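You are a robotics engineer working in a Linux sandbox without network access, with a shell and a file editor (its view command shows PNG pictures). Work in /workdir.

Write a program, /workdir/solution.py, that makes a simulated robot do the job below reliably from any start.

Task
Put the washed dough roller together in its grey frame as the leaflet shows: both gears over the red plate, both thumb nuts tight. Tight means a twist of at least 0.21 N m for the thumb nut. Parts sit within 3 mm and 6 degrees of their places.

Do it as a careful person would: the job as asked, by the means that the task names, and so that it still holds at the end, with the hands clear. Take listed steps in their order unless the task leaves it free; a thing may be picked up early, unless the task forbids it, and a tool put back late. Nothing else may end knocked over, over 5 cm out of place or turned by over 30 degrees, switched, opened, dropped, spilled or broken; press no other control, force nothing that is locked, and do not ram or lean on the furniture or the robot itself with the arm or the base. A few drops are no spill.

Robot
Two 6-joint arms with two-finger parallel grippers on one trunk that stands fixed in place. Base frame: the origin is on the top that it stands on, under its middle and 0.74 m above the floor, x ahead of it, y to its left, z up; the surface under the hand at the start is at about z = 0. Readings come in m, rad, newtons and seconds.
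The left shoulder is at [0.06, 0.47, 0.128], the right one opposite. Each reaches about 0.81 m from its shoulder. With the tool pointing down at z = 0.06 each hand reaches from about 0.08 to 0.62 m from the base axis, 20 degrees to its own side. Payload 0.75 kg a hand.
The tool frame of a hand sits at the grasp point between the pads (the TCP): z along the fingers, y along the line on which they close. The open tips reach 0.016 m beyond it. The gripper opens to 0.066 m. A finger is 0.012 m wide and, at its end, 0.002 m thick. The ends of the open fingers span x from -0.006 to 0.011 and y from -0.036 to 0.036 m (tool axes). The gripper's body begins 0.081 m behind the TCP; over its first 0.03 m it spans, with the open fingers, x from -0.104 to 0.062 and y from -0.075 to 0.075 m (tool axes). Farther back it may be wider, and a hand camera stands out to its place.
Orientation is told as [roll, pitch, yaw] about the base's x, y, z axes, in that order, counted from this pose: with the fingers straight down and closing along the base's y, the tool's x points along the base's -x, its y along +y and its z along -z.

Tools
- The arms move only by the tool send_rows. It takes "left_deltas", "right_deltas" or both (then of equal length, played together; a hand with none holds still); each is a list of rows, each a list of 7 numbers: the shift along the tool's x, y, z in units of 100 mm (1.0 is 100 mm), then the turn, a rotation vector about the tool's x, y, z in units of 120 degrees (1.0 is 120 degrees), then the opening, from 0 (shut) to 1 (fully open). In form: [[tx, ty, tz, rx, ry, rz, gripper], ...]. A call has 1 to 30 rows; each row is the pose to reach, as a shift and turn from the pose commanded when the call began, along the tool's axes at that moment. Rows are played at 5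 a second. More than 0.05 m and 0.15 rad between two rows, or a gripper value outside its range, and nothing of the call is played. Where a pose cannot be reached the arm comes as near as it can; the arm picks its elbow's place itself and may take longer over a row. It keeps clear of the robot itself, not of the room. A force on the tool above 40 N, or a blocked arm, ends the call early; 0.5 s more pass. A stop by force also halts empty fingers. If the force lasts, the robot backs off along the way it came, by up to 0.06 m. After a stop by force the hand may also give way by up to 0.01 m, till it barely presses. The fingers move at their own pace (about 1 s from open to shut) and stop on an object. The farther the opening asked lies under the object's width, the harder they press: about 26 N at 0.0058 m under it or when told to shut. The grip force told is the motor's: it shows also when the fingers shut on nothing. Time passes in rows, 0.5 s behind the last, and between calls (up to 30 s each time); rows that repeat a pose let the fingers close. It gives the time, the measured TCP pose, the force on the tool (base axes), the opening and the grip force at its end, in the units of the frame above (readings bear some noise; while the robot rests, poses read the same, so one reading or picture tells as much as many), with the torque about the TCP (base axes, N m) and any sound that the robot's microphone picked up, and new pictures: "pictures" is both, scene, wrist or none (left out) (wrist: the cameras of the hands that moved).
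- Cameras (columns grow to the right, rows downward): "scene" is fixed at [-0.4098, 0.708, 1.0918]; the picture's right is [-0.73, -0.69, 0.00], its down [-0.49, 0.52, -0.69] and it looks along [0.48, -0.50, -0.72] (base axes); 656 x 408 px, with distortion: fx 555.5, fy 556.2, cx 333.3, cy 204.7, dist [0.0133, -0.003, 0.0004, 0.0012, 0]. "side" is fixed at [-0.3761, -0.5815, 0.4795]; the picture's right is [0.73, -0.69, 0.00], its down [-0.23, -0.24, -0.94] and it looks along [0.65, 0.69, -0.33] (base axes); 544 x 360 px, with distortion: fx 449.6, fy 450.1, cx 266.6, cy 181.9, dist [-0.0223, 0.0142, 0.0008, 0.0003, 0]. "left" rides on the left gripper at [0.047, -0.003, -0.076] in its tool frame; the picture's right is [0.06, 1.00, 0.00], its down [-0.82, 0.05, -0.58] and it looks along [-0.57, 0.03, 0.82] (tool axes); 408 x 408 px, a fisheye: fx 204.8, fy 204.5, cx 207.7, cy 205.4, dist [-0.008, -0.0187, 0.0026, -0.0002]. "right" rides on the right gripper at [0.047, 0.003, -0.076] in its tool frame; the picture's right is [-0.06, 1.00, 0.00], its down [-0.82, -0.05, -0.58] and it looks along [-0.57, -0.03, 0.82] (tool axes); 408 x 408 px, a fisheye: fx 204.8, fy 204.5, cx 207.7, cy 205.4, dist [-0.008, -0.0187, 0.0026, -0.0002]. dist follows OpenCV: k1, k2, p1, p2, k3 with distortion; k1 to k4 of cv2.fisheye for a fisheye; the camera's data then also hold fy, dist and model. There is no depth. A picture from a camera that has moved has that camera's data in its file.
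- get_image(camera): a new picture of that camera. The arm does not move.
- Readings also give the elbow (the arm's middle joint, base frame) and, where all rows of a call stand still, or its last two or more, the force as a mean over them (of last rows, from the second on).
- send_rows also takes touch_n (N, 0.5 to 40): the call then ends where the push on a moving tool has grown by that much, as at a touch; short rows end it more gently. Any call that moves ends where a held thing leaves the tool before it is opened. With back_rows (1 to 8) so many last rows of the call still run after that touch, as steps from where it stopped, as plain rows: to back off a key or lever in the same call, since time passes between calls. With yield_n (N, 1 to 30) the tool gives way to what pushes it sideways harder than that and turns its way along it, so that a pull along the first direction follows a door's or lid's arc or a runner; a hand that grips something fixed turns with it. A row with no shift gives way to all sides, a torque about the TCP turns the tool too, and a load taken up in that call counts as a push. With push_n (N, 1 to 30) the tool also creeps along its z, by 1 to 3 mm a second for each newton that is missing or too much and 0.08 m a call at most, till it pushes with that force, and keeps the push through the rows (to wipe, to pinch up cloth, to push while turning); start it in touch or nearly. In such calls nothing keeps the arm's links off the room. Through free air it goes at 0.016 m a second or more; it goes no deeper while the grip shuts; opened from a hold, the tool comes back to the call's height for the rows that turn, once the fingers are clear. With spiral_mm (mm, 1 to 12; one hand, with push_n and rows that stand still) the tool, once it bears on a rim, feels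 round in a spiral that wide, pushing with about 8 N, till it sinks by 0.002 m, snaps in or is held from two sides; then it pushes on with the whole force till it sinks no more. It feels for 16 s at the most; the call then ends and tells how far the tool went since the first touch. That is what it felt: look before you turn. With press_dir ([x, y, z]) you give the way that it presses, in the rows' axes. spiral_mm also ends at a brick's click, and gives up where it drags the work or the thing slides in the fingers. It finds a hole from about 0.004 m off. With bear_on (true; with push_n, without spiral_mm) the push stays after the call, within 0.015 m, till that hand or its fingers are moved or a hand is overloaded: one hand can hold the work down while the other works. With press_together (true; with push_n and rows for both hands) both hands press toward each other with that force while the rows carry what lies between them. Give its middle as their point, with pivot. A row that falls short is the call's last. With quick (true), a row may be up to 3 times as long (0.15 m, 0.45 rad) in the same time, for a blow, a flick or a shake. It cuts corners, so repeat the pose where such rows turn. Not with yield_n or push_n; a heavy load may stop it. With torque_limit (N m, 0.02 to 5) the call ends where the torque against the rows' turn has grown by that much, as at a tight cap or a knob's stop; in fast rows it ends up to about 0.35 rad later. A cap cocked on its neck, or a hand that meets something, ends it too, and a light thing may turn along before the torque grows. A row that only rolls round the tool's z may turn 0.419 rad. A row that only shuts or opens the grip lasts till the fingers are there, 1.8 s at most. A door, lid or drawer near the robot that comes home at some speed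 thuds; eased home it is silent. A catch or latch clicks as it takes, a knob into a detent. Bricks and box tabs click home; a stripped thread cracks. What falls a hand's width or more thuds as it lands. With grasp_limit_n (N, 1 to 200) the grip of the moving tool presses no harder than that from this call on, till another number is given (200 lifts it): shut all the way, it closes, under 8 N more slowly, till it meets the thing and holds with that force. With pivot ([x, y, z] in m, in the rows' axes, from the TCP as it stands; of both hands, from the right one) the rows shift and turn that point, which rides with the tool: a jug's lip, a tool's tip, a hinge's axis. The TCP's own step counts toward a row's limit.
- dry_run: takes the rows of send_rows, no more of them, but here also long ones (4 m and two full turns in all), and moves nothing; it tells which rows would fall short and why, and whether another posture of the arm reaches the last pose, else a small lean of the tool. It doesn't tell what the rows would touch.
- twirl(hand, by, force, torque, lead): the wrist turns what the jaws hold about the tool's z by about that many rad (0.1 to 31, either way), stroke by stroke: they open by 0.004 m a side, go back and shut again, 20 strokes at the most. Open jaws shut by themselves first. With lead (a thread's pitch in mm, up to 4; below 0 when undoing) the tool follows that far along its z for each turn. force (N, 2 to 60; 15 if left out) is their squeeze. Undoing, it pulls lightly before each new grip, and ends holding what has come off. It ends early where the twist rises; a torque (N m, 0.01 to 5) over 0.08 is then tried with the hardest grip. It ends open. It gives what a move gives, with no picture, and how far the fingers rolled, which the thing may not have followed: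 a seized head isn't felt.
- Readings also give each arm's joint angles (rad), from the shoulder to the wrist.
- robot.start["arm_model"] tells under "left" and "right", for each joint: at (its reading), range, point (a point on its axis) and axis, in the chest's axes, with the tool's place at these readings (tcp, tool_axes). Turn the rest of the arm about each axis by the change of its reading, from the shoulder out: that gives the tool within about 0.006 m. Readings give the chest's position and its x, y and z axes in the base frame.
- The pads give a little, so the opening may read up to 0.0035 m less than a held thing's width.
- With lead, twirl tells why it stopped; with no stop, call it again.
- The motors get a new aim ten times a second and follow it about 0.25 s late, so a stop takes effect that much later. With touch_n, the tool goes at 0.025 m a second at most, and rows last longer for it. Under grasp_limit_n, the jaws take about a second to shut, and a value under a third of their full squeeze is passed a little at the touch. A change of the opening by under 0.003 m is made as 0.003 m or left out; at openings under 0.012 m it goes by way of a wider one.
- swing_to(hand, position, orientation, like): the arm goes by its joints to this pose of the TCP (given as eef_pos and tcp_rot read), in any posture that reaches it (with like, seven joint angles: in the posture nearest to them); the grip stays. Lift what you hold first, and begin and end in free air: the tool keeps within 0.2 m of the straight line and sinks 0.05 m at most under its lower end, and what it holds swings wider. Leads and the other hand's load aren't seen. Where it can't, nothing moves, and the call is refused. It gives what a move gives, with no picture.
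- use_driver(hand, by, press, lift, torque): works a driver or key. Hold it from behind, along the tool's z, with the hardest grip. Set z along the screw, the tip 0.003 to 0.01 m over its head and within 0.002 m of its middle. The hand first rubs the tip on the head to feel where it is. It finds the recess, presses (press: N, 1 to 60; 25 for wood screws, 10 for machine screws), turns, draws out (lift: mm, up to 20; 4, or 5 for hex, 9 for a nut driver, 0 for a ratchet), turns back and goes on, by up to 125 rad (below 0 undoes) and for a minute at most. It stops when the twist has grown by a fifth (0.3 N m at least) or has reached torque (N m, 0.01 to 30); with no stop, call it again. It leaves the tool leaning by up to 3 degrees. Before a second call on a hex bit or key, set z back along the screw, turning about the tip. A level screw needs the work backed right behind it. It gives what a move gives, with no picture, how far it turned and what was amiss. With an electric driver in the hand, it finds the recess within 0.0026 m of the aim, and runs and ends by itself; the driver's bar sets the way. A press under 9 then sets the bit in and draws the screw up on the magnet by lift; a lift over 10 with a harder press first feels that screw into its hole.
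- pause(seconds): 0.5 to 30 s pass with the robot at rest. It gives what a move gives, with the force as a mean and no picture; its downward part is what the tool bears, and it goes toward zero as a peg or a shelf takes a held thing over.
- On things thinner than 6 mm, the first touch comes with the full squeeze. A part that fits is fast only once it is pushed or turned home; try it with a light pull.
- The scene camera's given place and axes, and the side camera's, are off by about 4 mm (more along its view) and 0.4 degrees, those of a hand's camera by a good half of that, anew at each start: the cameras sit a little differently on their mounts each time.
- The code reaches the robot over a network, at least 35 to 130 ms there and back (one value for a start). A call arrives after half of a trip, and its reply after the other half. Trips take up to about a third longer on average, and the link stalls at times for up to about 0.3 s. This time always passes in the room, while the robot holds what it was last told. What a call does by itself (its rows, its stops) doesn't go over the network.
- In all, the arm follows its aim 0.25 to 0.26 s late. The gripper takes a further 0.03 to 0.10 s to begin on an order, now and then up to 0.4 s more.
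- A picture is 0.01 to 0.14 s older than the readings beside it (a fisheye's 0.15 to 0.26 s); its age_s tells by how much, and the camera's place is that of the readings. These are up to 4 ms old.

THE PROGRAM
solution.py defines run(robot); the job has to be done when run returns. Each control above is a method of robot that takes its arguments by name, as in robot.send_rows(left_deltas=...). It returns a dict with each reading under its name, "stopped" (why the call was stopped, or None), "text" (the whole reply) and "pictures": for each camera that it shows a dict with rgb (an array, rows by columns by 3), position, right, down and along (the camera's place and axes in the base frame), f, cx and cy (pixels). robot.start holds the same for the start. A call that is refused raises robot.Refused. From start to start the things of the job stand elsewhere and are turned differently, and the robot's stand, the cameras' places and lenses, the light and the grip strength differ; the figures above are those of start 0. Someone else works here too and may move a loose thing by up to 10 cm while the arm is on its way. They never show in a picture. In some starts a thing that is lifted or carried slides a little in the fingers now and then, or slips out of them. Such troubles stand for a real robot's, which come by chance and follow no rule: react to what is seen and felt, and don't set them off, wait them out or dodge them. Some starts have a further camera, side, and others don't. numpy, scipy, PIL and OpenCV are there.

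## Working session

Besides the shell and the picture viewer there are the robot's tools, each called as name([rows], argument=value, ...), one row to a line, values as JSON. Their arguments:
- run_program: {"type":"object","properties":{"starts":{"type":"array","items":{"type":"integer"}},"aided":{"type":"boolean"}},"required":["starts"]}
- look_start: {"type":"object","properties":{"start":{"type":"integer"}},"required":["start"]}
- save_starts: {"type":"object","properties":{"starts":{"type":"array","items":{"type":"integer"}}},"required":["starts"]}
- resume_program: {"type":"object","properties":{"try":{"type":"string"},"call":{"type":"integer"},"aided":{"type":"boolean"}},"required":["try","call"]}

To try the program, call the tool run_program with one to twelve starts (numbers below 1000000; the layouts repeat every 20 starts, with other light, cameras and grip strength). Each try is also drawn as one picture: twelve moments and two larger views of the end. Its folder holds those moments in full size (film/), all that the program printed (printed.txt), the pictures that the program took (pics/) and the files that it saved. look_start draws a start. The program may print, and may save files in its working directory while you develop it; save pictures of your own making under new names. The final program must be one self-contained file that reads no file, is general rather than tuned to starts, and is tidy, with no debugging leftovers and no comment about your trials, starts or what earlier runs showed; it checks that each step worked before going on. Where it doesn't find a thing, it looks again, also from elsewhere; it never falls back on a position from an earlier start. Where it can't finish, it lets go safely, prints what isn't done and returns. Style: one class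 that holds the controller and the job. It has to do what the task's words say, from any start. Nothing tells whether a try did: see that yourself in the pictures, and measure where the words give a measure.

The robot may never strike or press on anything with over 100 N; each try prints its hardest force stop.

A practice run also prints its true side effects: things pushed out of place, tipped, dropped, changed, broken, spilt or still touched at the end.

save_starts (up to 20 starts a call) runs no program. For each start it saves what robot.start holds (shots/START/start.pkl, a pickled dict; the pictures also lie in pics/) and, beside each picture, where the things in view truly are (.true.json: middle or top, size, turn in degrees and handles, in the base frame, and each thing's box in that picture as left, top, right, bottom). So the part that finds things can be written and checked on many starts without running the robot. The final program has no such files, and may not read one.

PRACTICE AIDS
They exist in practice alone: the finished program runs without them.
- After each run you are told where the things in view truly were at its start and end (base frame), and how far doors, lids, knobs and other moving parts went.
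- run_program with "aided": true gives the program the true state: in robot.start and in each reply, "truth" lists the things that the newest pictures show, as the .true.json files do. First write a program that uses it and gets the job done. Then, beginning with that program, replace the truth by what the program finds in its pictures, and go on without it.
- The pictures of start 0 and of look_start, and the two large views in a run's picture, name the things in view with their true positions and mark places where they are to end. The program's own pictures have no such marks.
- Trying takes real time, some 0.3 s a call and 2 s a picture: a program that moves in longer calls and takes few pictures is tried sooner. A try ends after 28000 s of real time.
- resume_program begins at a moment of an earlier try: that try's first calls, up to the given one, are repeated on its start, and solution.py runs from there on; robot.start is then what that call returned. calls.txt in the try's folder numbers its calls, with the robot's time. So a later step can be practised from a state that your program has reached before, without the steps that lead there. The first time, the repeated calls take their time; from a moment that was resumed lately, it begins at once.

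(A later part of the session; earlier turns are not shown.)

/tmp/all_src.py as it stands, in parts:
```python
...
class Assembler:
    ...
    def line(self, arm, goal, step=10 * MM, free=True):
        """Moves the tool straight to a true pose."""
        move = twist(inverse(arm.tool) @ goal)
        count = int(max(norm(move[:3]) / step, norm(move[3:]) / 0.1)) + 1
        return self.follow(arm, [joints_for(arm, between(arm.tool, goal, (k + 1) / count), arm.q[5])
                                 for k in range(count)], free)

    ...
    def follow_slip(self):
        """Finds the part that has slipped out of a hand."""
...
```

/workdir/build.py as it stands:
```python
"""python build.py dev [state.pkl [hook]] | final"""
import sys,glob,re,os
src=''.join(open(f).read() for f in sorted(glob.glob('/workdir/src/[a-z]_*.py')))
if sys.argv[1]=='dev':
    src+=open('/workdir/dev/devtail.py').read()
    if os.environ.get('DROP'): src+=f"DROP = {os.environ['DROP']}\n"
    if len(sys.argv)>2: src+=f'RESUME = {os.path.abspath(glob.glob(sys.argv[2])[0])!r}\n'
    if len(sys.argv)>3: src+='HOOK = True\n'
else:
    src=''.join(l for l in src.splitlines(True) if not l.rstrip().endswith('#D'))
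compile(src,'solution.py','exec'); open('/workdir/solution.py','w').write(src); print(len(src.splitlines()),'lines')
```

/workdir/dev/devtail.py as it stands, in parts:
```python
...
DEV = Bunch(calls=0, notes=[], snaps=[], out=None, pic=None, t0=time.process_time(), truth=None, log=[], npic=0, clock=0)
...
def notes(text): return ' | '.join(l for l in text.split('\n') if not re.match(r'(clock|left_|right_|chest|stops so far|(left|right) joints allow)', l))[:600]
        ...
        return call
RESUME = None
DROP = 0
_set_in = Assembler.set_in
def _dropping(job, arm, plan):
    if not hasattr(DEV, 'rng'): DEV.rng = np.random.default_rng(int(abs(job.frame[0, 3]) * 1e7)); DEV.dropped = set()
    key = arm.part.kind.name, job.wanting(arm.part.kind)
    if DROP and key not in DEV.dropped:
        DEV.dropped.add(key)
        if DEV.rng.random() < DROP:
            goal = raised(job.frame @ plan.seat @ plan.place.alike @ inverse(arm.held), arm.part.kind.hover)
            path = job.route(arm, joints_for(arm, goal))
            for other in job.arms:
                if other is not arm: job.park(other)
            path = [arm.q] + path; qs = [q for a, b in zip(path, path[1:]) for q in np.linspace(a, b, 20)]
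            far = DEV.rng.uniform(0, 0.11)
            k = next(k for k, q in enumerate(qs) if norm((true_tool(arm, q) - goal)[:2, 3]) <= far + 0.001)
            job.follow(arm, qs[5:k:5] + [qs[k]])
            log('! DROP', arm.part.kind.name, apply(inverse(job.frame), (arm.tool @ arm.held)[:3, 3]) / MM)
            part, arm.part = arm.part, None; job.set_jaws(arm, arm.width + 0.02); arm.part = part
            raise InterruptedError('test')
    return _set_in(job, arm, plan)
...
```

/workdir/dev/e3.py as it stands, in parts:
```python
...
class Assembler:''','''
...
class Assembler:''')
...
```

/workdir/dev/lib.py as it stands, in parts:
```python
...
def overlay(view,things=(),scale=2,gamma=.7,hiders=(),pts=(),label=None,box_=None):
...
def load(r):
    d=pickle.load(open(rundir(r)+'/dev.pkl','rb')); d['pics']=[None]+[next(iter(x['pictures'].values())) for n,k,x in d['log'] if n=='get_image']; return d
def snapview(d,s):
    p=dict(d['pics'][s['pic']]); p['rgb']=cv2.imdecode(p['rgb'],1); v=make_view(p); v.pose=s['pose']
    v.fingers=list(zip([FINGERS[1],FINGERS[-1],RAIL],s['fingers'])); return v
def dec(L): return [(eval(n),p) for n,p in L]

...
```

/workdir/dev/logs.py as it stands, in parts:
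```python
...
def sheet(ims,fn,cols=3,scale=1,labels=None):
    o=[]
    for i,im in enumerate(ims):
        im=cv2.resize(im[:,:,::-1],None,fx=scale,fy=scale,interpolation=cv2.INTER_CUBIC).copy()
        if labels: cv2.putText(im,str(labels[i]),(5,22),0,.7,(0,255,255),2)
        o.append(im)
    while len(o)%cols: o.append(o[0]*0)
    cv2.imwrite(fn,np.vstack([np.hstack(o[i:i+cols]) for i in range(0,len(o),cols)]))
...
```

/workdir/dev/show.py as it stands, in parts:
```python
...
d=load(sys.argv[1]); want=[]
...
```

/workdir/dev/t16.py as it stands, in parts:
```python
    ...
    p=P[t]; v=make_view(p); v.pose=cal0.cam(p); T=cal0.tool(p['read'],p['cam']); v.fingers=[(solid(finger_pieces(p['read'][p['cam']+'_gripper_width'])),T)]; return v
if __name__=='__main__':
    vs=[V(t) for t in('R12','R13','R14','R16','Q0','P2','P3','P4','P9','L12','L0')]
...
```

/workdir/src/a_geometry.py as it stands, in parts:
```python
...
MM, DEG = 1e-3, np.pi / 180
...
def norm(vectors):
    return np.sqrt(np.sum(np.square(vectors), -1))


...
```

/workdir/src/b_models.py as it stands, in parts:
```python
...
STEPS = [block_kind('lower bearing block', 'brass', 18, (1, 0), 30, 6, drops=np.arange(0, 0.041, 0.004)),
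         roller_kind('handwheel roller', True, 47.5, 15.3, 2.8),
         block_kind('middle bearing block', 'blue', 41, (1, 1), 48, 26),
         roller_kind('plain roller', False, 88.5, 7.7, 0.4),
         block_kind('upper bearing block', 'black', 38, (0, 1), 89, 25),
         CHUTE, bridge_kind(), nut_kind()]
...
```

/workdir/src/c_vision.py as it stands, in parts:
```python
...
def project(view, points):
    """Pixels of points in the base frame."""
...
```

```bash
cd /workdir && ls runs/019*/dev.pkl; awk '/DROP plain/{f=1} f' runs/019_start3/log.txt | grep -v "frame 0\|settle\|joint 6" | cut -c1-170 | head -30; echo ==4;  awk '/DROP upper/{f=1} f' runs/019_start4/log.txt | grep -v "frame 0\|settle\|joint 6" | cut -c1-170 | tail -16; echo ==10;  awk '/DROP plain/{f=1} f' runs/019_start10/log.txt | grep -v "frame 0\|settle\|joint 6" | cut -c1-200 | head -24
```

```text
runs/019_start0/dev.pkl
runs/019_start1/dev.pkl
runs/019_start16/dev.pkl
runs/019_start2/dev.pkl
runs/019_start6/dev.pkl
runs/019_start7/dev.pkl
201 p47 ! DROP plain roller [-60.7 66.6 185.7]
203 p47 SLIP plain roller [ 285.6 132.7 185.7]
203 p47 CHECKPOINT slip cpu 60 clock 400
233 p61 CHECKPOINT search cpu 67 clock 462
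233 p61   lumps [(34, ([ 399.5, 121.9, 20.6])), (1, ([ 389., 180., 89.])), (1, ([ 389., 187., 96.])), (1, ([ 389., 222., 138.]))]
242 p64   lumps [(26, ([ 400.3, 124.5, 19.5]))]
242 p64 ! inspect plain roller [ 400.3 124.5 19.5] 3 0.0 False
270 p77 CHECKPOINT search cpu 84 clock 556
270 p77   lumps [(61, ([ 399.6, 121.4, 18.3])), (1, ([ 389., 180., 89.])), (1, ([ 389., 187., 96.])), (1, ([ 389., 222., 138.]))]
272 p78   check middle bearing block 0.77 0.71 0.77 0.73 [ 0.8 0.3 -0.1 0. -0.4 0.4]
276 p79   check middle bearing block 0.76 0.95 0.76 0.92 [-0.3 -0.3 0.2 -0. -0.1 0.2]
276 p79 CHECKPOINT plan cpu 86 clock 572
276 p79 NO PLAN plain roller 0 [] [18]
304 p92 CHECKPOINT search cpu 93 clock 633
304 p92   lumps [(40, ([ 400.2, 121.5, 20.4])), (1, ([ 389., 180., 89.])), (1, ([ 389., 187., 96.])), (1, ([ 389., 194., 103.])), (1, ([ 389., 201., 117.]))]
312 p95   lumps [(26, ([ 399.2, 122.4, 19.5]))]
312 p95 ! inspect plain roller [ 399.2 122.4 19.5] 3 0.0 False
332 p104PLAN plain roller left from [ 392.5 193.2 36. ] to [ 0.6 0. ] via None cost 7.7=7.6+0.1+0.0 tilt 27 drop 0.0
335 p105  unlist plain roller [ 392.5 193.2] 0.43 0.33 0.43
335 p105  close look 0.7 [ 0. 0. 0. 0. 0. 0.] z False
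335 p105CHECKPOINT plan cpu 110 clock 718
335 p105NO PLAN plain roller 0 [] [18]
363 p118CHECKPOINT search cpu 116 clock 779
363 p118  lumps [(8, ([ 396. , 117. , 22.5])), (4, ([ 408.2, 117. , 27.8])), (1, ([ 389., 180., 89.])), (1, ([ 389., 187., 96.])), (1, ([ 389., 194., 103.]))]
382 p127PLAN plain roller left from [ 393.3 193. 36. ] to [ 0.6 0. ] via None cost 8.7=8.7+0.0+0.0 tilt 25 drop 0.0
385 p128  unlist plain roller [ 393.3 193. ] 0.41 0.3 0.38
385 p128  close look 0.71 [ 0. 0. 0. 0. 0. 0.] z False
385 p128CHECKPOINT plan cpu 124 clock 832
385 p128NO PLAN plain roller 0 [] [18]
413 p141CHECKPOINT search cpu 131 clock 893
==4
735 p255  lumps [(2281, ([ 138.8, 409. , 56.7])), (1842, ([ 113.5, -403.4, 67.2])), (934, ([ 315.8, -614.5, 27.2])), (816, ([ 294.9, 69.5, 39.1])), (163, ([ 62.1, 325.1, 
747 p260  lumps [(1426, ([ 319.3, -621.1, 14.5])), (8, ([ 270. , -633.8, 60.1])), (4, ([ 273.5, -597. , 71.5])), (2, ([ 357.5, -604. , 68. ])), (1, ([ 270., -611., 61.]))
747 p260! inspect upper bearing block [ 319.3 -621.1 14.5] 5 0.28 (([ 311.7, -626. , 26.3]), ([-0.6, -0.8, 0.2]))
757 p264  lumps [(52, ([ 35.8, -350.9, 35.8])), (26, ([ 106.6, -390. , 37.6])), (8, ([ 91.5, -365.1, 14.6])), (7, ([-52., -69., 162.])), (3, ([ 18., -51., 26.]))]
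757 p264! inspect upper bearing block [ 26.5 -49.7 49.8] 4 0.27 (([ 13. , -14.7, 48.7]), ([ 1. , 0.1, 0. ]))
757 p264NO PLAN upper bearing block 0 [] [13]
785 p277CHECKPOINT search cpu 378 clock 1878
785 p277  lumps [(1825, ([ 115. , -405.3, 67.7])), (953, ([ 315.5, -614.7, 27.2])), (229, ([ 35.4, -49. , 59.3])), (136, ([ 293.2, 61.2, 52. ])), (82, ([ 585.2, -138.6, 1
797 p282  lumps [(1434, ([ 318.9, -621.2, 14.6])), (8, ([ 356.6, -607.5, 68.9])), (6, ([ 268.8, -632. , 59.8])), (4, ([ 273.5, -597. , 71.5])), (1, ([ 270., -611., 61.]))
797 p282! inspect upper bearing block [ 318.9 -621.2 14.6] 5 0.28 (([ 313.4, -626.9, 19.6]), ([-0.7, -0.6, 0.4]))
804 p285  lumps [(52, ([ 36.3, -44.3, 41.6])), (10, ([ 32., -44., 82.])), (5, ([ 291. , 52.6, 52.6])), (5, ([ 298. , 69.4, 37.2])), (3, ([302.7, -53.3, 12. ]))]
804 p285! inspect upper bearing block [ 36.3 -44.3 41.6] 3 0.27 (([ 22.5, -40.9, 20.7]), ([ 0.8, -0.6, 0.1]))
816 p289  lumps [(209, ([ 290.4, 50.3, 43.5])), (50, ([ 358.6, 29.5, 53.3])), (14, ([ 179.5, 366.5, 11.5])), (10, ([ 303.6, 100.9, 21.1])), (6, ([ 277. , 112.3, 24.8]))]
816 p289! inspect upper bearing block [ 290.4 50.3 43.5] 4 0.51 (([ 291.1, 47. , 48.1]), ([ 0.1, -0.2, 1. ]))
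816 p289NO PLAN upper bearing block 1 [0] [13]
816 p289GIVE UP no upper bearing block was found that a hand can take
==10
242 p67 ! DROP plain roller [-65.3 2.6 216.5]
244 p67 SLIP plain roller [271.2 -15.9 216.6]
244 p67 CHECKPOINT slip cpu 82 clock 517
275 p81 CHECKPOINT search cpu 89 clock 582
275 p81   lumps [(19, ([ 284.4, -122.1, 105.9])), (2, ([270. , -96.5, 131. ]))]
292 p86   lumps [(36, ([ 290.2, -129.4, 84.1])), (2, ([ 305., -135., 68.])), (1, ([ 270., -121., 75.]))]
292 p86 ! inspect plain roller [ 290.2 -129.4 84.1] 5 0.0 False
302 p91   unlist thumb nut [ 351.8 -137.8] 0.35 0.0 0.1
319 p99 CHECKPOINT search cpu 111 clock 694
319 p99   lumps [(54, ([ 285.7, -128.5, 94.7])), (4, ([ 271.8, -124.5, 75. ])), (3, ([ 298., -135., 89.])), (1, ([ 270., -135., 96.])), (1, ([ 284., -121., 68.]))]
320 p99 STOP send_rows stopped in row 11 (right hand): the force on the tool passed its limit at 53 N (the readings are from after the stop); the commanded pose is now the measured one at [219.2 -65.8
323 p99 STOP send_rows stopped in row 5 (right hand): the force on the tool passed its limit at 50 N (the readings are from after the stop); the commanded pose is now the measured one at [238.5 -57.1 
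327 p100  check middle bearing block 0.42 0.09 0.16 0.69 [ 1.1 -0.4 0.5 0.3 -2. 0.7]
332 p101  check middle bearing block 0.73 0.91 0.73 0.84 [-0.6 -0.3 0.1 0.3 0.4 0.1]
336 p102  check middle bearing block 0.76 0.72 0.76 0.7 [ 0.4 -0.5 -0.2 0.1 -0.3 0.3]
336 p102CHECKPOINT plan cpu 115 clock 731
336 p102NO PLAN plain roller 0 [] [16]
347 p107  unlist thumb nut [ 352.3 -132.7] 0.35 0.0 0.11
364 p115CHECKPOINT search cpu 122 clock 794
364 p115  lumps [(172, ([ 293.3, -125.1, 77.8])), (1, ([ 305., -121., 33.]))]
376 p120  lumps [(27, ([ 288.7, -126.2, 83.3])), (4, ([ 298. , -135. , 78.5]))]
376 p120! inspect plain roller [ 288.7 -126.2 83.3] 5 0.0 False
404 p133CHECKPOINT search cpu 144 clock 895
404 p133  lumps [(75, ([ 284.7, -126.1, 86.1]))]
```

```bash
cd /workdir/dev && cat lib.py ed.py show.py t29.py hook.py 2>/dev/null | cut -c1-220
```

```text
"""dev access to the final-style sources"""
import sys,glob,os,pickle,json,time
_src=''.join(open(f).read() for f in sorted(glob.glob('/workdir/src/[a-z]_*.py')))
_src+=open('/workdir/dev/devtail.py').read()
open('/tmp/all_src.py','w').write(_src)
exec(compile(_src,'/tmp/all_src.py','exec'))
np.set_printoptions(suppress=True,precision=2,linewidth=170)
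def shot(n): return pickle.load(open(f'/workdir/shots/{n}/start.pkl','rb'))
def truth(n): return json.load(open(f'/workdir/shots/{n}/all.json'))
def overlay(view,things=(),scale=2,gamma=.7,hiders=(),pts=(),label=None,box_=None):
    im=(255*(np.clip(view.rgb,0,255)/255)**gamma).astype(np.uint8)
    im=cv2.resize(im,None,fx=scale,fy=scale,interpolation=cv2.INTER_CUBIC)
    cols=[(255,0,0),(0,255,255),(255,0,255),(0,255,0),(255,255,0),(0,0,255)]
    P=[apply(p,s.points[visible_edges(view,s,p,[h for h in hiders if h[1] is not p],700)[0]]) for s,p in things]+list(pts)
    for i,X_ in enumerate(P):
        if len(X_):
            for u in (project(view,X_)+.5)*scale-.5:
                if abs(u).max()<9999: cv2.circle(im,(int(u[0]*8),int(u[1]*8)),max(1,int(scale*2.5)),cols[i%6],-1,cv2.LINE_AA,3)
    if box_ is not None:
        x0,y0,x1,y1=[int(v*scale) for v in box_]; im=np.ascontiguousarray(im[y0:y1,x0:x1])
    if label is not None: cv2.putText(im,str(label),(4,16),0,.55,(0,0,0),3); cv2.putText(im,str(label),(4,16),0,.55,(255,255,0),1)
    return im
def sheet(ims,fn='/workdir/v/a.png',cols=3,scale=1):
    h=max(i.shape[0] for i in ims); w=max(i.shape[1] for i in ims)
    o=[np.pad(i,((0,h-i.shape[0]),(0,w-i.shape[1]),(0,0))) for i in ims]
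    while len(o)%cols: o.append(o[0]*0)
    im=np.vstack([np.hstack(o[i:i+cols]) for i in range(0,len(o),cols)])
    if scale!=1: im=cv2.resize(im,None,fx=scale,fy=scale,interpolation=cv2.INTER_AREA)
    cv2.imwrite(fn,im[:,:,::-1])

def rundir(r):
    return sorted(glob.glob(f'/workdir/runs/{int(r):03d}_*' if str(r).isdigit() else f'/workdir/runs/{r}'))[0]
def load(r):
    d=pickle.load(open(rundir(r)+'/dev.pkl','rb')); d['pics']=[None]+[next(iter(x['pictures'].values())) for n,k,x in d['log'] if n=='get_image']; return d
def snapview(d,s):
    p=dict(d['pics'][s['pic']]); p['rgb']=cv2.imdecode(p['rgb'],1); v=make_view(p); v.pose=s['pose']
    v.fingers=list(zip([FINGERS[1],FINGERS[-1],RAIL],s['fingers'])); return v
def dec(L): return [(eval(n),p) for n,p in L]

def unpack_reply(r):
    return dict(r,pictures={c:dict(p,rgb=cv2.imdecode(p['rgb'],1)) for c,p in r['pictures'].items()})
class Tape:
    """gives recorded pictures"""
    def __init__(s,d): s.start=unpack_reply(d['log'][0][2]); s.next=None
    def get_image(s,camera): return unpack_reply(s.next)
def replay_view(job,d,pic):
    """the view number pic as look() would give it"""
    n=0
    for name,k,r in d['log']:
        if name=='get_image':
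            n+=1
            if n==pic:
                arm=[a for a in job.arms if a.name==k['camera']][0]; job.robot=Tape(d); job.robot.next=r
                return arm,job.look(arm)
        elif 'left_eef_pos' in r: job.take_reading(r)
def sub(fn,a,b,n=1):
    fn='/workdir/src/'+fn
    s=open(fn).read(); assert s.count(a)>=1,(fn,a); open(fn,'w').write(s.replace(a,b,n))
def cut(fn,a,b):
    s=open('/workdir/src/'+fn).read(); i=s.index(a); return s[i:s.index(b,i+1)]
def swap(fn,a,b,new): sub(fn,cut(fn,a,b),new)
"""show.py run pics(e.g. 3,5-9) [scale] [cols] [raw] [x0,y0,x1,y1]"""
from lib import *
d=load(sys.argv[1]); want=[]
for t in sys.argv[2].split(','):
    a=t.split('-'); want+=list(range(int(a[0]),int(a[-1])+1))
sc=float(sys.argv[3]) if len(sys.argv)>3 else 1.1; ims=[]
raw=len(sys.argv)>5 and sys.argv[5]=='raw'; bx=eval(sys.argv[6]) if len(sys.argv)>6 else None
for n in want:
    S=[s for s in d['snaps'] if s['pic']==n]
    if S:
        s=S[-1]; ims.append(overlay(snapview(d,s),[] if raw else dec(s['things']),sc,hiders=dec(s['hiders']),label=f"p{n} c{s['call']} {s['tag']}",box_=bx))
    elif n<len(d['pics']):
        p=dict(d['pics'][n]); p['rgb']=cv2.imdecode(p['rgb'],1); ims.append(overlay(make_view(p),[],sc,label=f'p{n}',box_=bx))
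sheet(ims,cols=int(sys.argv[4]) if len(sys.argv)>4 else 4)
from lib import *
import resource
job,tag,plan=restore('/workdir/runs/017_start100/state_40_plan.pkl'); d=load('017_start100')
V=[snapview(d,s) for s in d['snaps'] if s['tag']=='notice' and s['call']<=40]
for k in (STEPS[2],STEPS[0],STEPS[4],STEPS[5],STEPS[6],STEPS[1]):
    keep=job.loose; gone=[p for p in keep if p.kind is k][0]; job.loose=[p for p in keep if p is not gone]
    t=time.time(); 
    S=job.stray_spots(k,V); print(k.name,apply(gone.pose,k.patch.centre)*1e3,'%.1fs'%(time.time()-t))
    spot=min(S,key=lambda s:norm(s-apply(gone.pose,k.patch.centre)))
    W=sorted([v for v in V if in_sight(v,spot[None],job.scenery())[0]],key=lambda v:norm(v.pose[:3,3]-spot))[:3]
    t=time.time(); sc,pose=locate(W,k,spot,job.scenery()); print('   ',sc,'%.1fs'%(time.time()-t),pose is not None and (apply(pose,k.patch.centre)*1e3,pose[2,:3],gone.pose[:2,0],pose[:2,0]))
    job.loose=keep
print(resource.getrusage(0).ru_maxrss/1e3)
def hook(job, tag, plan):
    arm = plan.pick.arm; kind = arm.part.kind; seat = plan.seat @ plan.place.alike
    goal = job.aim_at_seat(arm, seat); job.line(arm, raised(goal, 18 * MM)); goal = job.aim_at_seat(arm, seat); foot = arm.held[:3, 3]
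    job.line(arm, raised(goal, 9 * MM)); job.settle(arm, raised(goal, 9 * MM), foot, [0.6 * MM] * 2 + [2 * MM] + [DEG] * 2 + [0.5 * DEG])
    ax = job.frame[:3, 0]
    for shift in (0, 3, -3, 3, -3, 5, -5, 0):
        job.line(arm, rigid(ax * shift * MM) @ raised(goal, -2 * MM), 3 * MM, free=False)
        m = job.miss(arm, goal, foot); held = arm.held.copy()
        g = job.aim_at_seat(arm, seat); vis = twist(inverse(plan.seat) @ inverse(g @ arm.held @ inverse(seat)) @ arm.tool @ arm.held)
        T = [t for t in DEV.log[-1][2]['truth'] if t['name'] == kind.name]
        log('! shift', shift, 'read x %.2f z %.2f' % (-m[:3] @ ax / MM, -m[2] / MM), 'vis x %.2f z %.2f tilt %.2f' % (vis[0] / MM, vis[2] / MM, vis[4] / DEG), T and T[0]['centre'])
```

```bash
cd /workdir && cat > dev/hook.py <<'E'
def hook(job, tag, extra):
    job.follow_slip()
E
python - <<'E'
s=open('/workdir/dev/devtail.py').read()
s=s.replace("RESUME = None\nDROP = 0\n","""RESUME = None
DROP = 0
ONLY = UNTIL = None
_locate = locate
def locate(views, kind, spot, hiders):
    if DEV.out:
        DEV.notes.append(dict(tag='locate', call=DEV.calls, pic=DEV.npic, n=len(views), kind=STEPS.index(kind) if False else [k is kind for k in STEPS].index(True), spot=spot))
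    return _locate(views, kind, spot, hiders)
_to_do = Assembler.to_do
Assembler.to_do = lambda job: [k for k in _to_do(job) if UNTIL is None or any(k is s for s in STEPS[:UNTIL + 1])]
""")
s=s.replace("if DROP and key not in DEV.dropped:","if DROP and key not in DEV.dropped and (ONLY is None or any(arm.part.kind is STEPS[i] for i in ONLY)):")
open('/workdir/dev/devtail.py','w').write(s)
s=open('/workdir/build.py').read()
s=s.replace("""    if len(sys.argv)>2: src""","""    for k in ('ONLY','UNTIL'):
        if os.environ.get(k): src+=f"{k} = {os.environ[k]}\\n"
    if len(sys.argv)>2: src""",1)
open('/workdir/build.py','w').write(s)
E
python build.py dev 'runs/019_start10/state_244_slip.pkl' hook
```

```text
2188 lines
```

resume_program(try="019_start10", call=244, aided=true)

```text
start 10: the program ran to its end; ended at 626 s after 48 calls; force stops 0; side effects: none; picture: runs/021_start10/film.png
truly, at the start (base frame, m): lower bearing block middle [0.337, -0.301, 0.009], turned -164.0 degrees; lower bearing block middle [0.4, -0.471, 0.009], turned -160.0 degrees; middle bearing block middle [0.233, -0.293, 0.021], turned -39.0 degrees; middle bearing block middle [0.068, -0.192, 0.021], turned -66.0 degrees; upper bearing block middle [0.133, -0.164, 0.019], turned -7.0 degrees; upper bearing block middle [0.112, -0.036, 0.019], turned 26.0 degrees; handwheel roller middle [0.149, 0.138, 0.036], turned -89.0 degrees; plain roller middle [0.239, 0.148, 0.036], turned -89.0 degrees; dough chute middle [0.355, 0.185, 0.017], turned -64.0 degrees; dough chute middle [0.491, -0.442, 0.017], turned -65.0 degrees; bridge bar middle [0.419, -0.087, 0.006], turned -90.0 degrees; thumb nut middle [0.451, 0.276, 0.008], turned -143.0 degrees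; thumb nut middle [0.063, -0.124, 0.008], turned -13.0 degrees; dough roller leaflet middle [0.582, -0.087, 0.133], turned -90.0 degrees
truly, at the end (base frame, m): lower bearing block middle [0.27, -0.015, 0.039], turned -90.0 degrees; lower bearing block middle [0.269, -0.145, 0.039], turned 90.0 degrees; middle bearing block middle [0.27, -0.015, 0.069], turned -90.0 degrees; middle bearing block middle [0.27, -0.145, 0.069], turned 90.0 degrees; upper bearing block middle [0.133, -0.164, 0.019], turned -7.0 degrees; upper bearing block middle [0.112, -0.036, 0.019], turned 26.0 degrees; handwheel roller middle [0.27, -0.095, 0.048], turned -90.0 degrees; plain roller middle [0.274, -0.054, 0.122], turned -81.0 degrees; dough chute middle [0.355, 0.185, 0.017], turned -64.0 degrees; dough chute middle [0.491, -0.442, 0.017], turned -65.0 degrees; bridge bar middle [0.419, -0.087, 0.006], turned -90.0 degrees; thumb nut middle [0.451, 0.276, 0.008], turned -143.0 degrees; thumb nut middle [0.063, -0.124, 0.008], turned -13.0 degrees; dough roller leaflet middle [0.582, -0.087, 0.133], turned -90.0 degrees; roller rest middle [0.191, 0.158, 0.02], turned -91.0 degrees
calls 292 pics 19 cpu 23
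```

```bash
cd /workdir && grep -v "frame 0" runs/021_start10/log.txt | cut -c1-200 | tail; cd dev && python show.py 021 14-19 1.0 3 raw; cd .. && python build.py dev 'runs/019_start3/state_203_slip.pkl' hook
```

```text
244 p0  SLIP plain roller [271.5 -15.7 216.7]
244 p0  CHECKPOINT slip cpu 0 clock 517
275 p14 CHECKPOINT search cpu 7 clock 582
275 p14   lumps [(18, ([ 285.6, -124.9, 103.4])), (4, ([ 270. , -100. , 127.5]))]
292 p19   lumps [(37, ([ 292.7, -128.6, 83.9])), (2, ([ 305., -135., 68.]))]
292 p19 ! inspect plain roller [ 292.7 -128.6 83.9] 5 0.7 (([273.7, -53.2, 120.9]), ([-0.4, 0.7, 0.6]))
2188 lines
```

View /workdir/v/a.png

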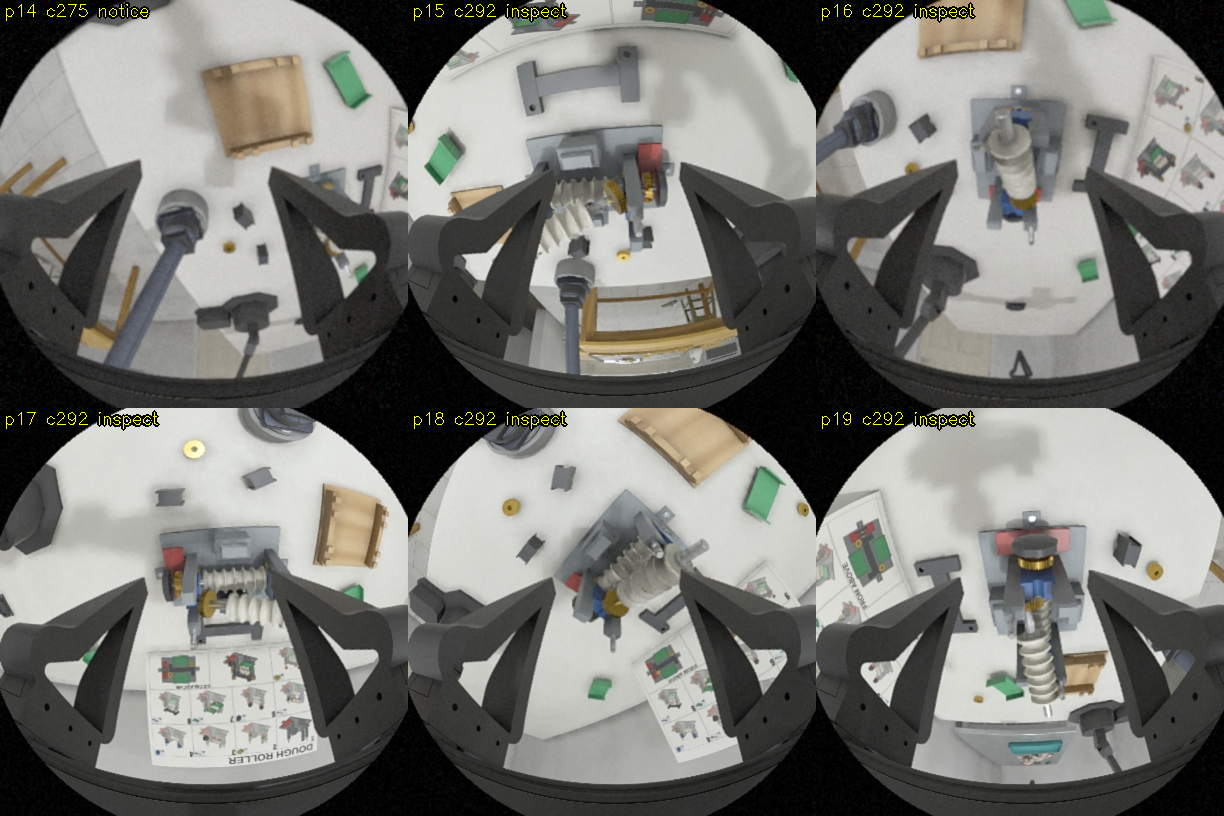

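resume_program(try="019_start3", call=203, aided=true)

```text
start 3: the program ran to its end; ended at 558 s after 67 calls; force stops 0; side effects: none; picture: runs/022_start3/film.png
truly, at the start (base frame, m): lower bearing block middle [0.313, -0.215, 0.009], turned 159.0 degrees; lower bearing block middle [0.277, -0.104, 0.009], turned 33.0 degrees; middle bearing block middle [0.166, -0.255, 0.021], turned 127.0 degrees; middle bearing block middle [0.465, -0.201, 0.021], turned -140.0 degrees; upper bearing block middle [0.031, -0.115, 0.019], turned 81.0 degrees; upper bearing block middle [0.44, -0.324, 0.019], turned -35.0 degrees; handwheel roller middle [0.245, 0.337, 0.036], turned -86.0 degrees; plain roller middle [0.334, 0.352, 0.036], turned -86.0 degrees; dough chute middle [0.54, 0.402, 0.017], turned 51.0 degrees; dough chute middle [0.366, -0.122, 0.017], turned -94.0 degrees; bridge bar middle [0.356, 0.033, 0.006], turned -95.0 degrees; thumb nut middle [0.057, 0.344, 0.008], turned -13.0 degrees; thumb nut middle [0.247, -0.235, 0.008], turned 80.0 degrees; dough roller leaflet middle [0.523, 0.071, 0.133], turned -88.0 degrees; roller rest middle [0.288, 0.355, 0.02], turned -86.0 degrees
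truly, at the end (base frame, m): lower bearing block middle [0.22, 0.005, 0.039], turned 90.0 degrees; lower bearing block middle [0.22, 0.135, 0.039], turned -90.0 degrees; middle bearing block middle [0.22, 0.005, 0.069], turned -90.0 degrees; middle bearing block middle [0.22, 0.135, 0.069], turned -90.0 degrees; upper bearing block middle [0.031, -0.115, 0.019], turned 81.0 degrees; upper bearing block middle [0.44, -0.324, 0.019], turned -35.0 degrees; handwheel roller middle [0.22, 0.055, 0.048], turned -90.0 degrees; plain roller middle [0.399, 0.201, 0.02], turned -80.0 degrees; dough chute middle [0.54, 0.402, 0.017], turned 51.0 degrees; dough chute middle [0.366, -0.122, 0.017], turned -94.0 degrees; bridge bar middle [0.355, 0.033, 0.006], turned -94.0 degrees; thumb nut middle [0.057, 0.344, 0.008], turned -13.0 degrees; thumb nut middle [0.247, -0.235, 0.008], turned 80.0 degrees; roller rest middle [0.289, 0.355, 0.02], turned -86.0 degrees
calls 270 pics 30 cpu 27
```

```bash
cd /workdir && grep -v "frame 0" runs/022_start3/log.txt | cut -c1-200 | tail -5; cd dev && cat > cases.py <<'E'
"""locate cases out of runs: (run, kind, spot, views, hiders, true middles)"""
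from lib import *
def cases(pattern):
    for f in sorted(glob.glob(f'/workdir/runs/{pattern}/dev.pkl')):
        r=f.split('/')[-2]; d=load(r)
        lines=[l for l in open(f.replace('dev.pkl','log.txt')) if '! inspect' in l]
        for l in lines:
            call=int(l.split()[0]); kind=[k for k in STEPS if 'inspect '+k.name in l][0]
            spot=np.array([float(x) for x in l.split('[')[1].split(']')[0].split()])*MM
            S=[s for s in d['snaps'] if s['tag']=='inspect' and s['call']==call]
            gi=[x for n,k,x in d['log'] if n=='get_image']
            T=[t for s in S for t in gi[s['pic']-1].get('truth') or [] if t['name']==kind.name]
            yield Bunch(run=r,call=call,kind=kind,spot=spot,views=[snapview(d,s) for s in S],hiders=dec(S[0]['hiders']),truth=np.unique([t['centre'] for t in T],axis=0),line=l)
if __name__=='__main__':
    for c in cases(sys.argv[1]): print(c.run,c.line[:140].strip(),c.truth*1e3)
E
python cases.py '02[12]_*'; python cases.py '01[89]_*' | cut -c1-200; python show.py 022 15-17 1.0 3 raw
```

```text
233 p14   lumps [(31, ([ 400.5, 122.6, 22.4])), (1, ([ 389., 180., 89.])), (1, ([ 389., 187., 96.])), (1, ([ 389., 194., 103.])), (1, ([ 389., 222., 138.]))]
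242 p17   lumps [(24, ([ 400.1, 124.6, 17.8]))]
242 p17 ! inspect plain roller [ 400.1 124.6 17.8] 3 0.0 False
270 p30 CHECKPOINT search cpu 26 clock 558
270 p30   lumps [(51, ([ 400.1, 122.1, 18.9])), (1, ([ 389., 180., 89.])), (1, ([ 389., 187., 96.])), (1, ([ 389., 194., 103.])), (1, ([ 389., 222., 138.]))]
021_start10 292 p19 ! inspect plain roller [ 292.7 -128.6 83.9] 5 0.7 (([273.7, -53.2, 120.9]), ([-0.4, 0.7, 0.6])) [[274. -54. 122.]]
022_start3 242 p17 ! inspect plain roller [ 400.1 124.6 17.8] 3 0.0 False [[ 399.  201.   20.]]
018_start101 176 p52 ! inspect lower bearing block [319.4 -17.3 41.5] 4 0.75 (([317.9, -16.5, 39.9]), ([-0., -0., -1.])) []
018_start115 362 p90 ! inspect bridge bar [321.8 -58.1 122.6] 4 0.0 False [[329. -17. 147.]]
018_start115 373 p94 ! inspect bridge bar [ 370.8 71.5 101.7] 4 0.0 False [[140.  -5.   6.]]
018_start115 384 p98 ! inspect bridge bar [ 328.8 -710.5 27.5] 4 0.24 (([ 336.2, -734.5, 17.8]), ([ 0.5, -0. , 0.9])) [[140.  -5.   6.]]
018_start115 391 p101! inspect bridge bar [ 667.9 -376.6 72.8] 3 0.0 False [[140.  -5.   6.]]
018_start119 198 p59 ! inspect middle bearing block [268.2 -30.1 31.2] 4 0.67 (([266.2, -27.5, 20.3]), ([-1., -0., 0.])) [[263. -31.  19.]
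 [320. -45.  69.]]
018_start119 234 p76 ! inspect middle bearing block [268.6 -30. 31.3] 4 0.68 (([266.7, -28.3, 19.7]), ([-1., -0., 0.])) [[263. -31.  19.]
 [320. -45.  69.]]
019_start0 162 p50 ! inspect handwheel roller [276.3 -63.8 70.8] 5 0.69 (([ 273.4, 4.4, 46.8]), ([-0. , -0.5, 0.9])) [[ 270.    5.   48.]]
019_start1 491 p107! inspect dough chute [408.9 -72.4 27.7] 4 0.72 (([412.4, -68.8, 28.2]), ([ 0.1, 0.9, 0.4])) []
019_start6 150 p48 ! inspect lower bearing block [ 308.4 77.2 25.2] 3 0.6 (([ 304.1, 77.9, 24.4]), ([-0. , -0.8, -0.5])) [[ 308.   80.   17.]
 [ 320.    5.   39.]]
019_start6 185 p64 ! inspect lower bearing block [ 308.7 76.9 24.9] 3 0.59 (([ 303.6, 78. , 23.6]), ([ 0. , 0.8, -0.7])) [[ 308.   80.   17.]
 [ 320.    5.   39.]]
019_start6 220 p80 ! inspect lower bearing block [ 308. 76.7 24.5] 3 0.6 (([ 304. , 77.9, 26.2]), ([-0. , -0.8, -0.5])) [[ 308.   80.   17.]
 [ 320.    5.   39.]]
019_start7 93 p38 ! inspect lower bearing block [ 324.5 18.7 25.9] 2 0.64 (([ 326.8, 15.1, 19.7]), ([-0.5, -0.8, 0.2])) [[ 207.   32.    9.]
 [ 323.   15.   17.]]
019_start7 126 p53 ! inspect lower bearing block [ 324.5 18.4 25.9] 2 0.61 (([ 326.2, 20.9, 28.2]), ([ 0.6, 0.8, 0. ])) [[ 207.   32.    9.]
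 [ 323.   15.   17.]]
019_start7 159 p68 ! inspect lower bearing block [ 324.4 19. 26.6] 2 0.69 (([ 325.1, 16.5, 19.5]), ([ 0.2, 0.7, 0.7])) [[ 207.   32.    9.]
 [ 323.   15.   17.]]
```

View /workdir/v/a.png

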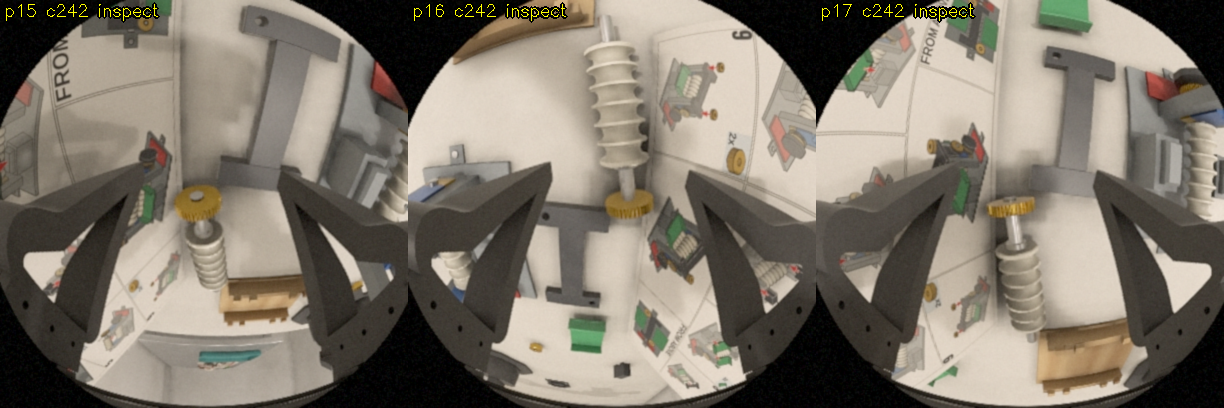

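```bash
cd /workdir/dev && cat t32.py && cat > t40.py <<'E'
from cases import *
ims=[]
for c in cases('019_start[67]'):
    if c.call not in (150,93): continue
    sc,pose=locate(c.views,c.kind,c.spot,c.hiders)
    for v in c.views:
        u=project(v,c.spot[None])[0]; b=(u[0]-40,u[1]-40,u[0]+40,u[1]+40)
        ims.append(overlay(v,[],3,box_=b,label='%.0f'%(norm(v.pose[:3,3]-c.spot)*1e3)))
sheet(ims,cols=5)
E
python t40.py
```

```text
"""random resting places on the frame's base: is there a plan?"""
from lib import *
import lib, t18
lib.log=lambda *a:None
rng=np.random.default_rng(int(sys.argv[2])); ki=int(sys.argv[1]); k=STEPS[ki]; tot=ok=0; bad=[]
for n in rng.permutation(20)[:int(sys.argv[3])]:
    job=t18.world(n); job.loose=[p for p in job.loose if STEPS.index(p.kind)>ki] if 0 else [p for p in job.loose if [q.name for q in STEPS].index(p.kind.name)>ki]
    for q in STEPS[:ki]:
        for s in q.seats: job.seated.append(Bunch(kind=q,pose=job.frame@s,seat=s))
    c=0
    while c<4:
        rest=k.rests[rng.integers(len(k.rests))]; pose=turn(Z,rng.uniform(0,7))@rest
        loc=np.array([rng.uniform(-.083,.077),rng.uniform(-.073,.073),.0082])
        pose=job.frame@rigid(loc-apply(pose,k.shape.centre)*[1,1,0])@pose
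        if clearance(apply(pose,surface_points(k.body,2*MM)),job.fixtures())<0: continue
        c+=1; part=Bunch(kind=k,pose=pose,score=.7,span=0,aloft=True)
        W=job.ways_to_take(part); tot+=1; ok+=bool(W)
        if not W: bad.append((np.round(job.frame[:2,3]*1e3).astype(int).tolist(),np.round(loc[:2]*1e3).astype(int).tolist(),int(np.argmax(abs(pose[2,:3])))))
print(k.name,ok,tot,bad)
```

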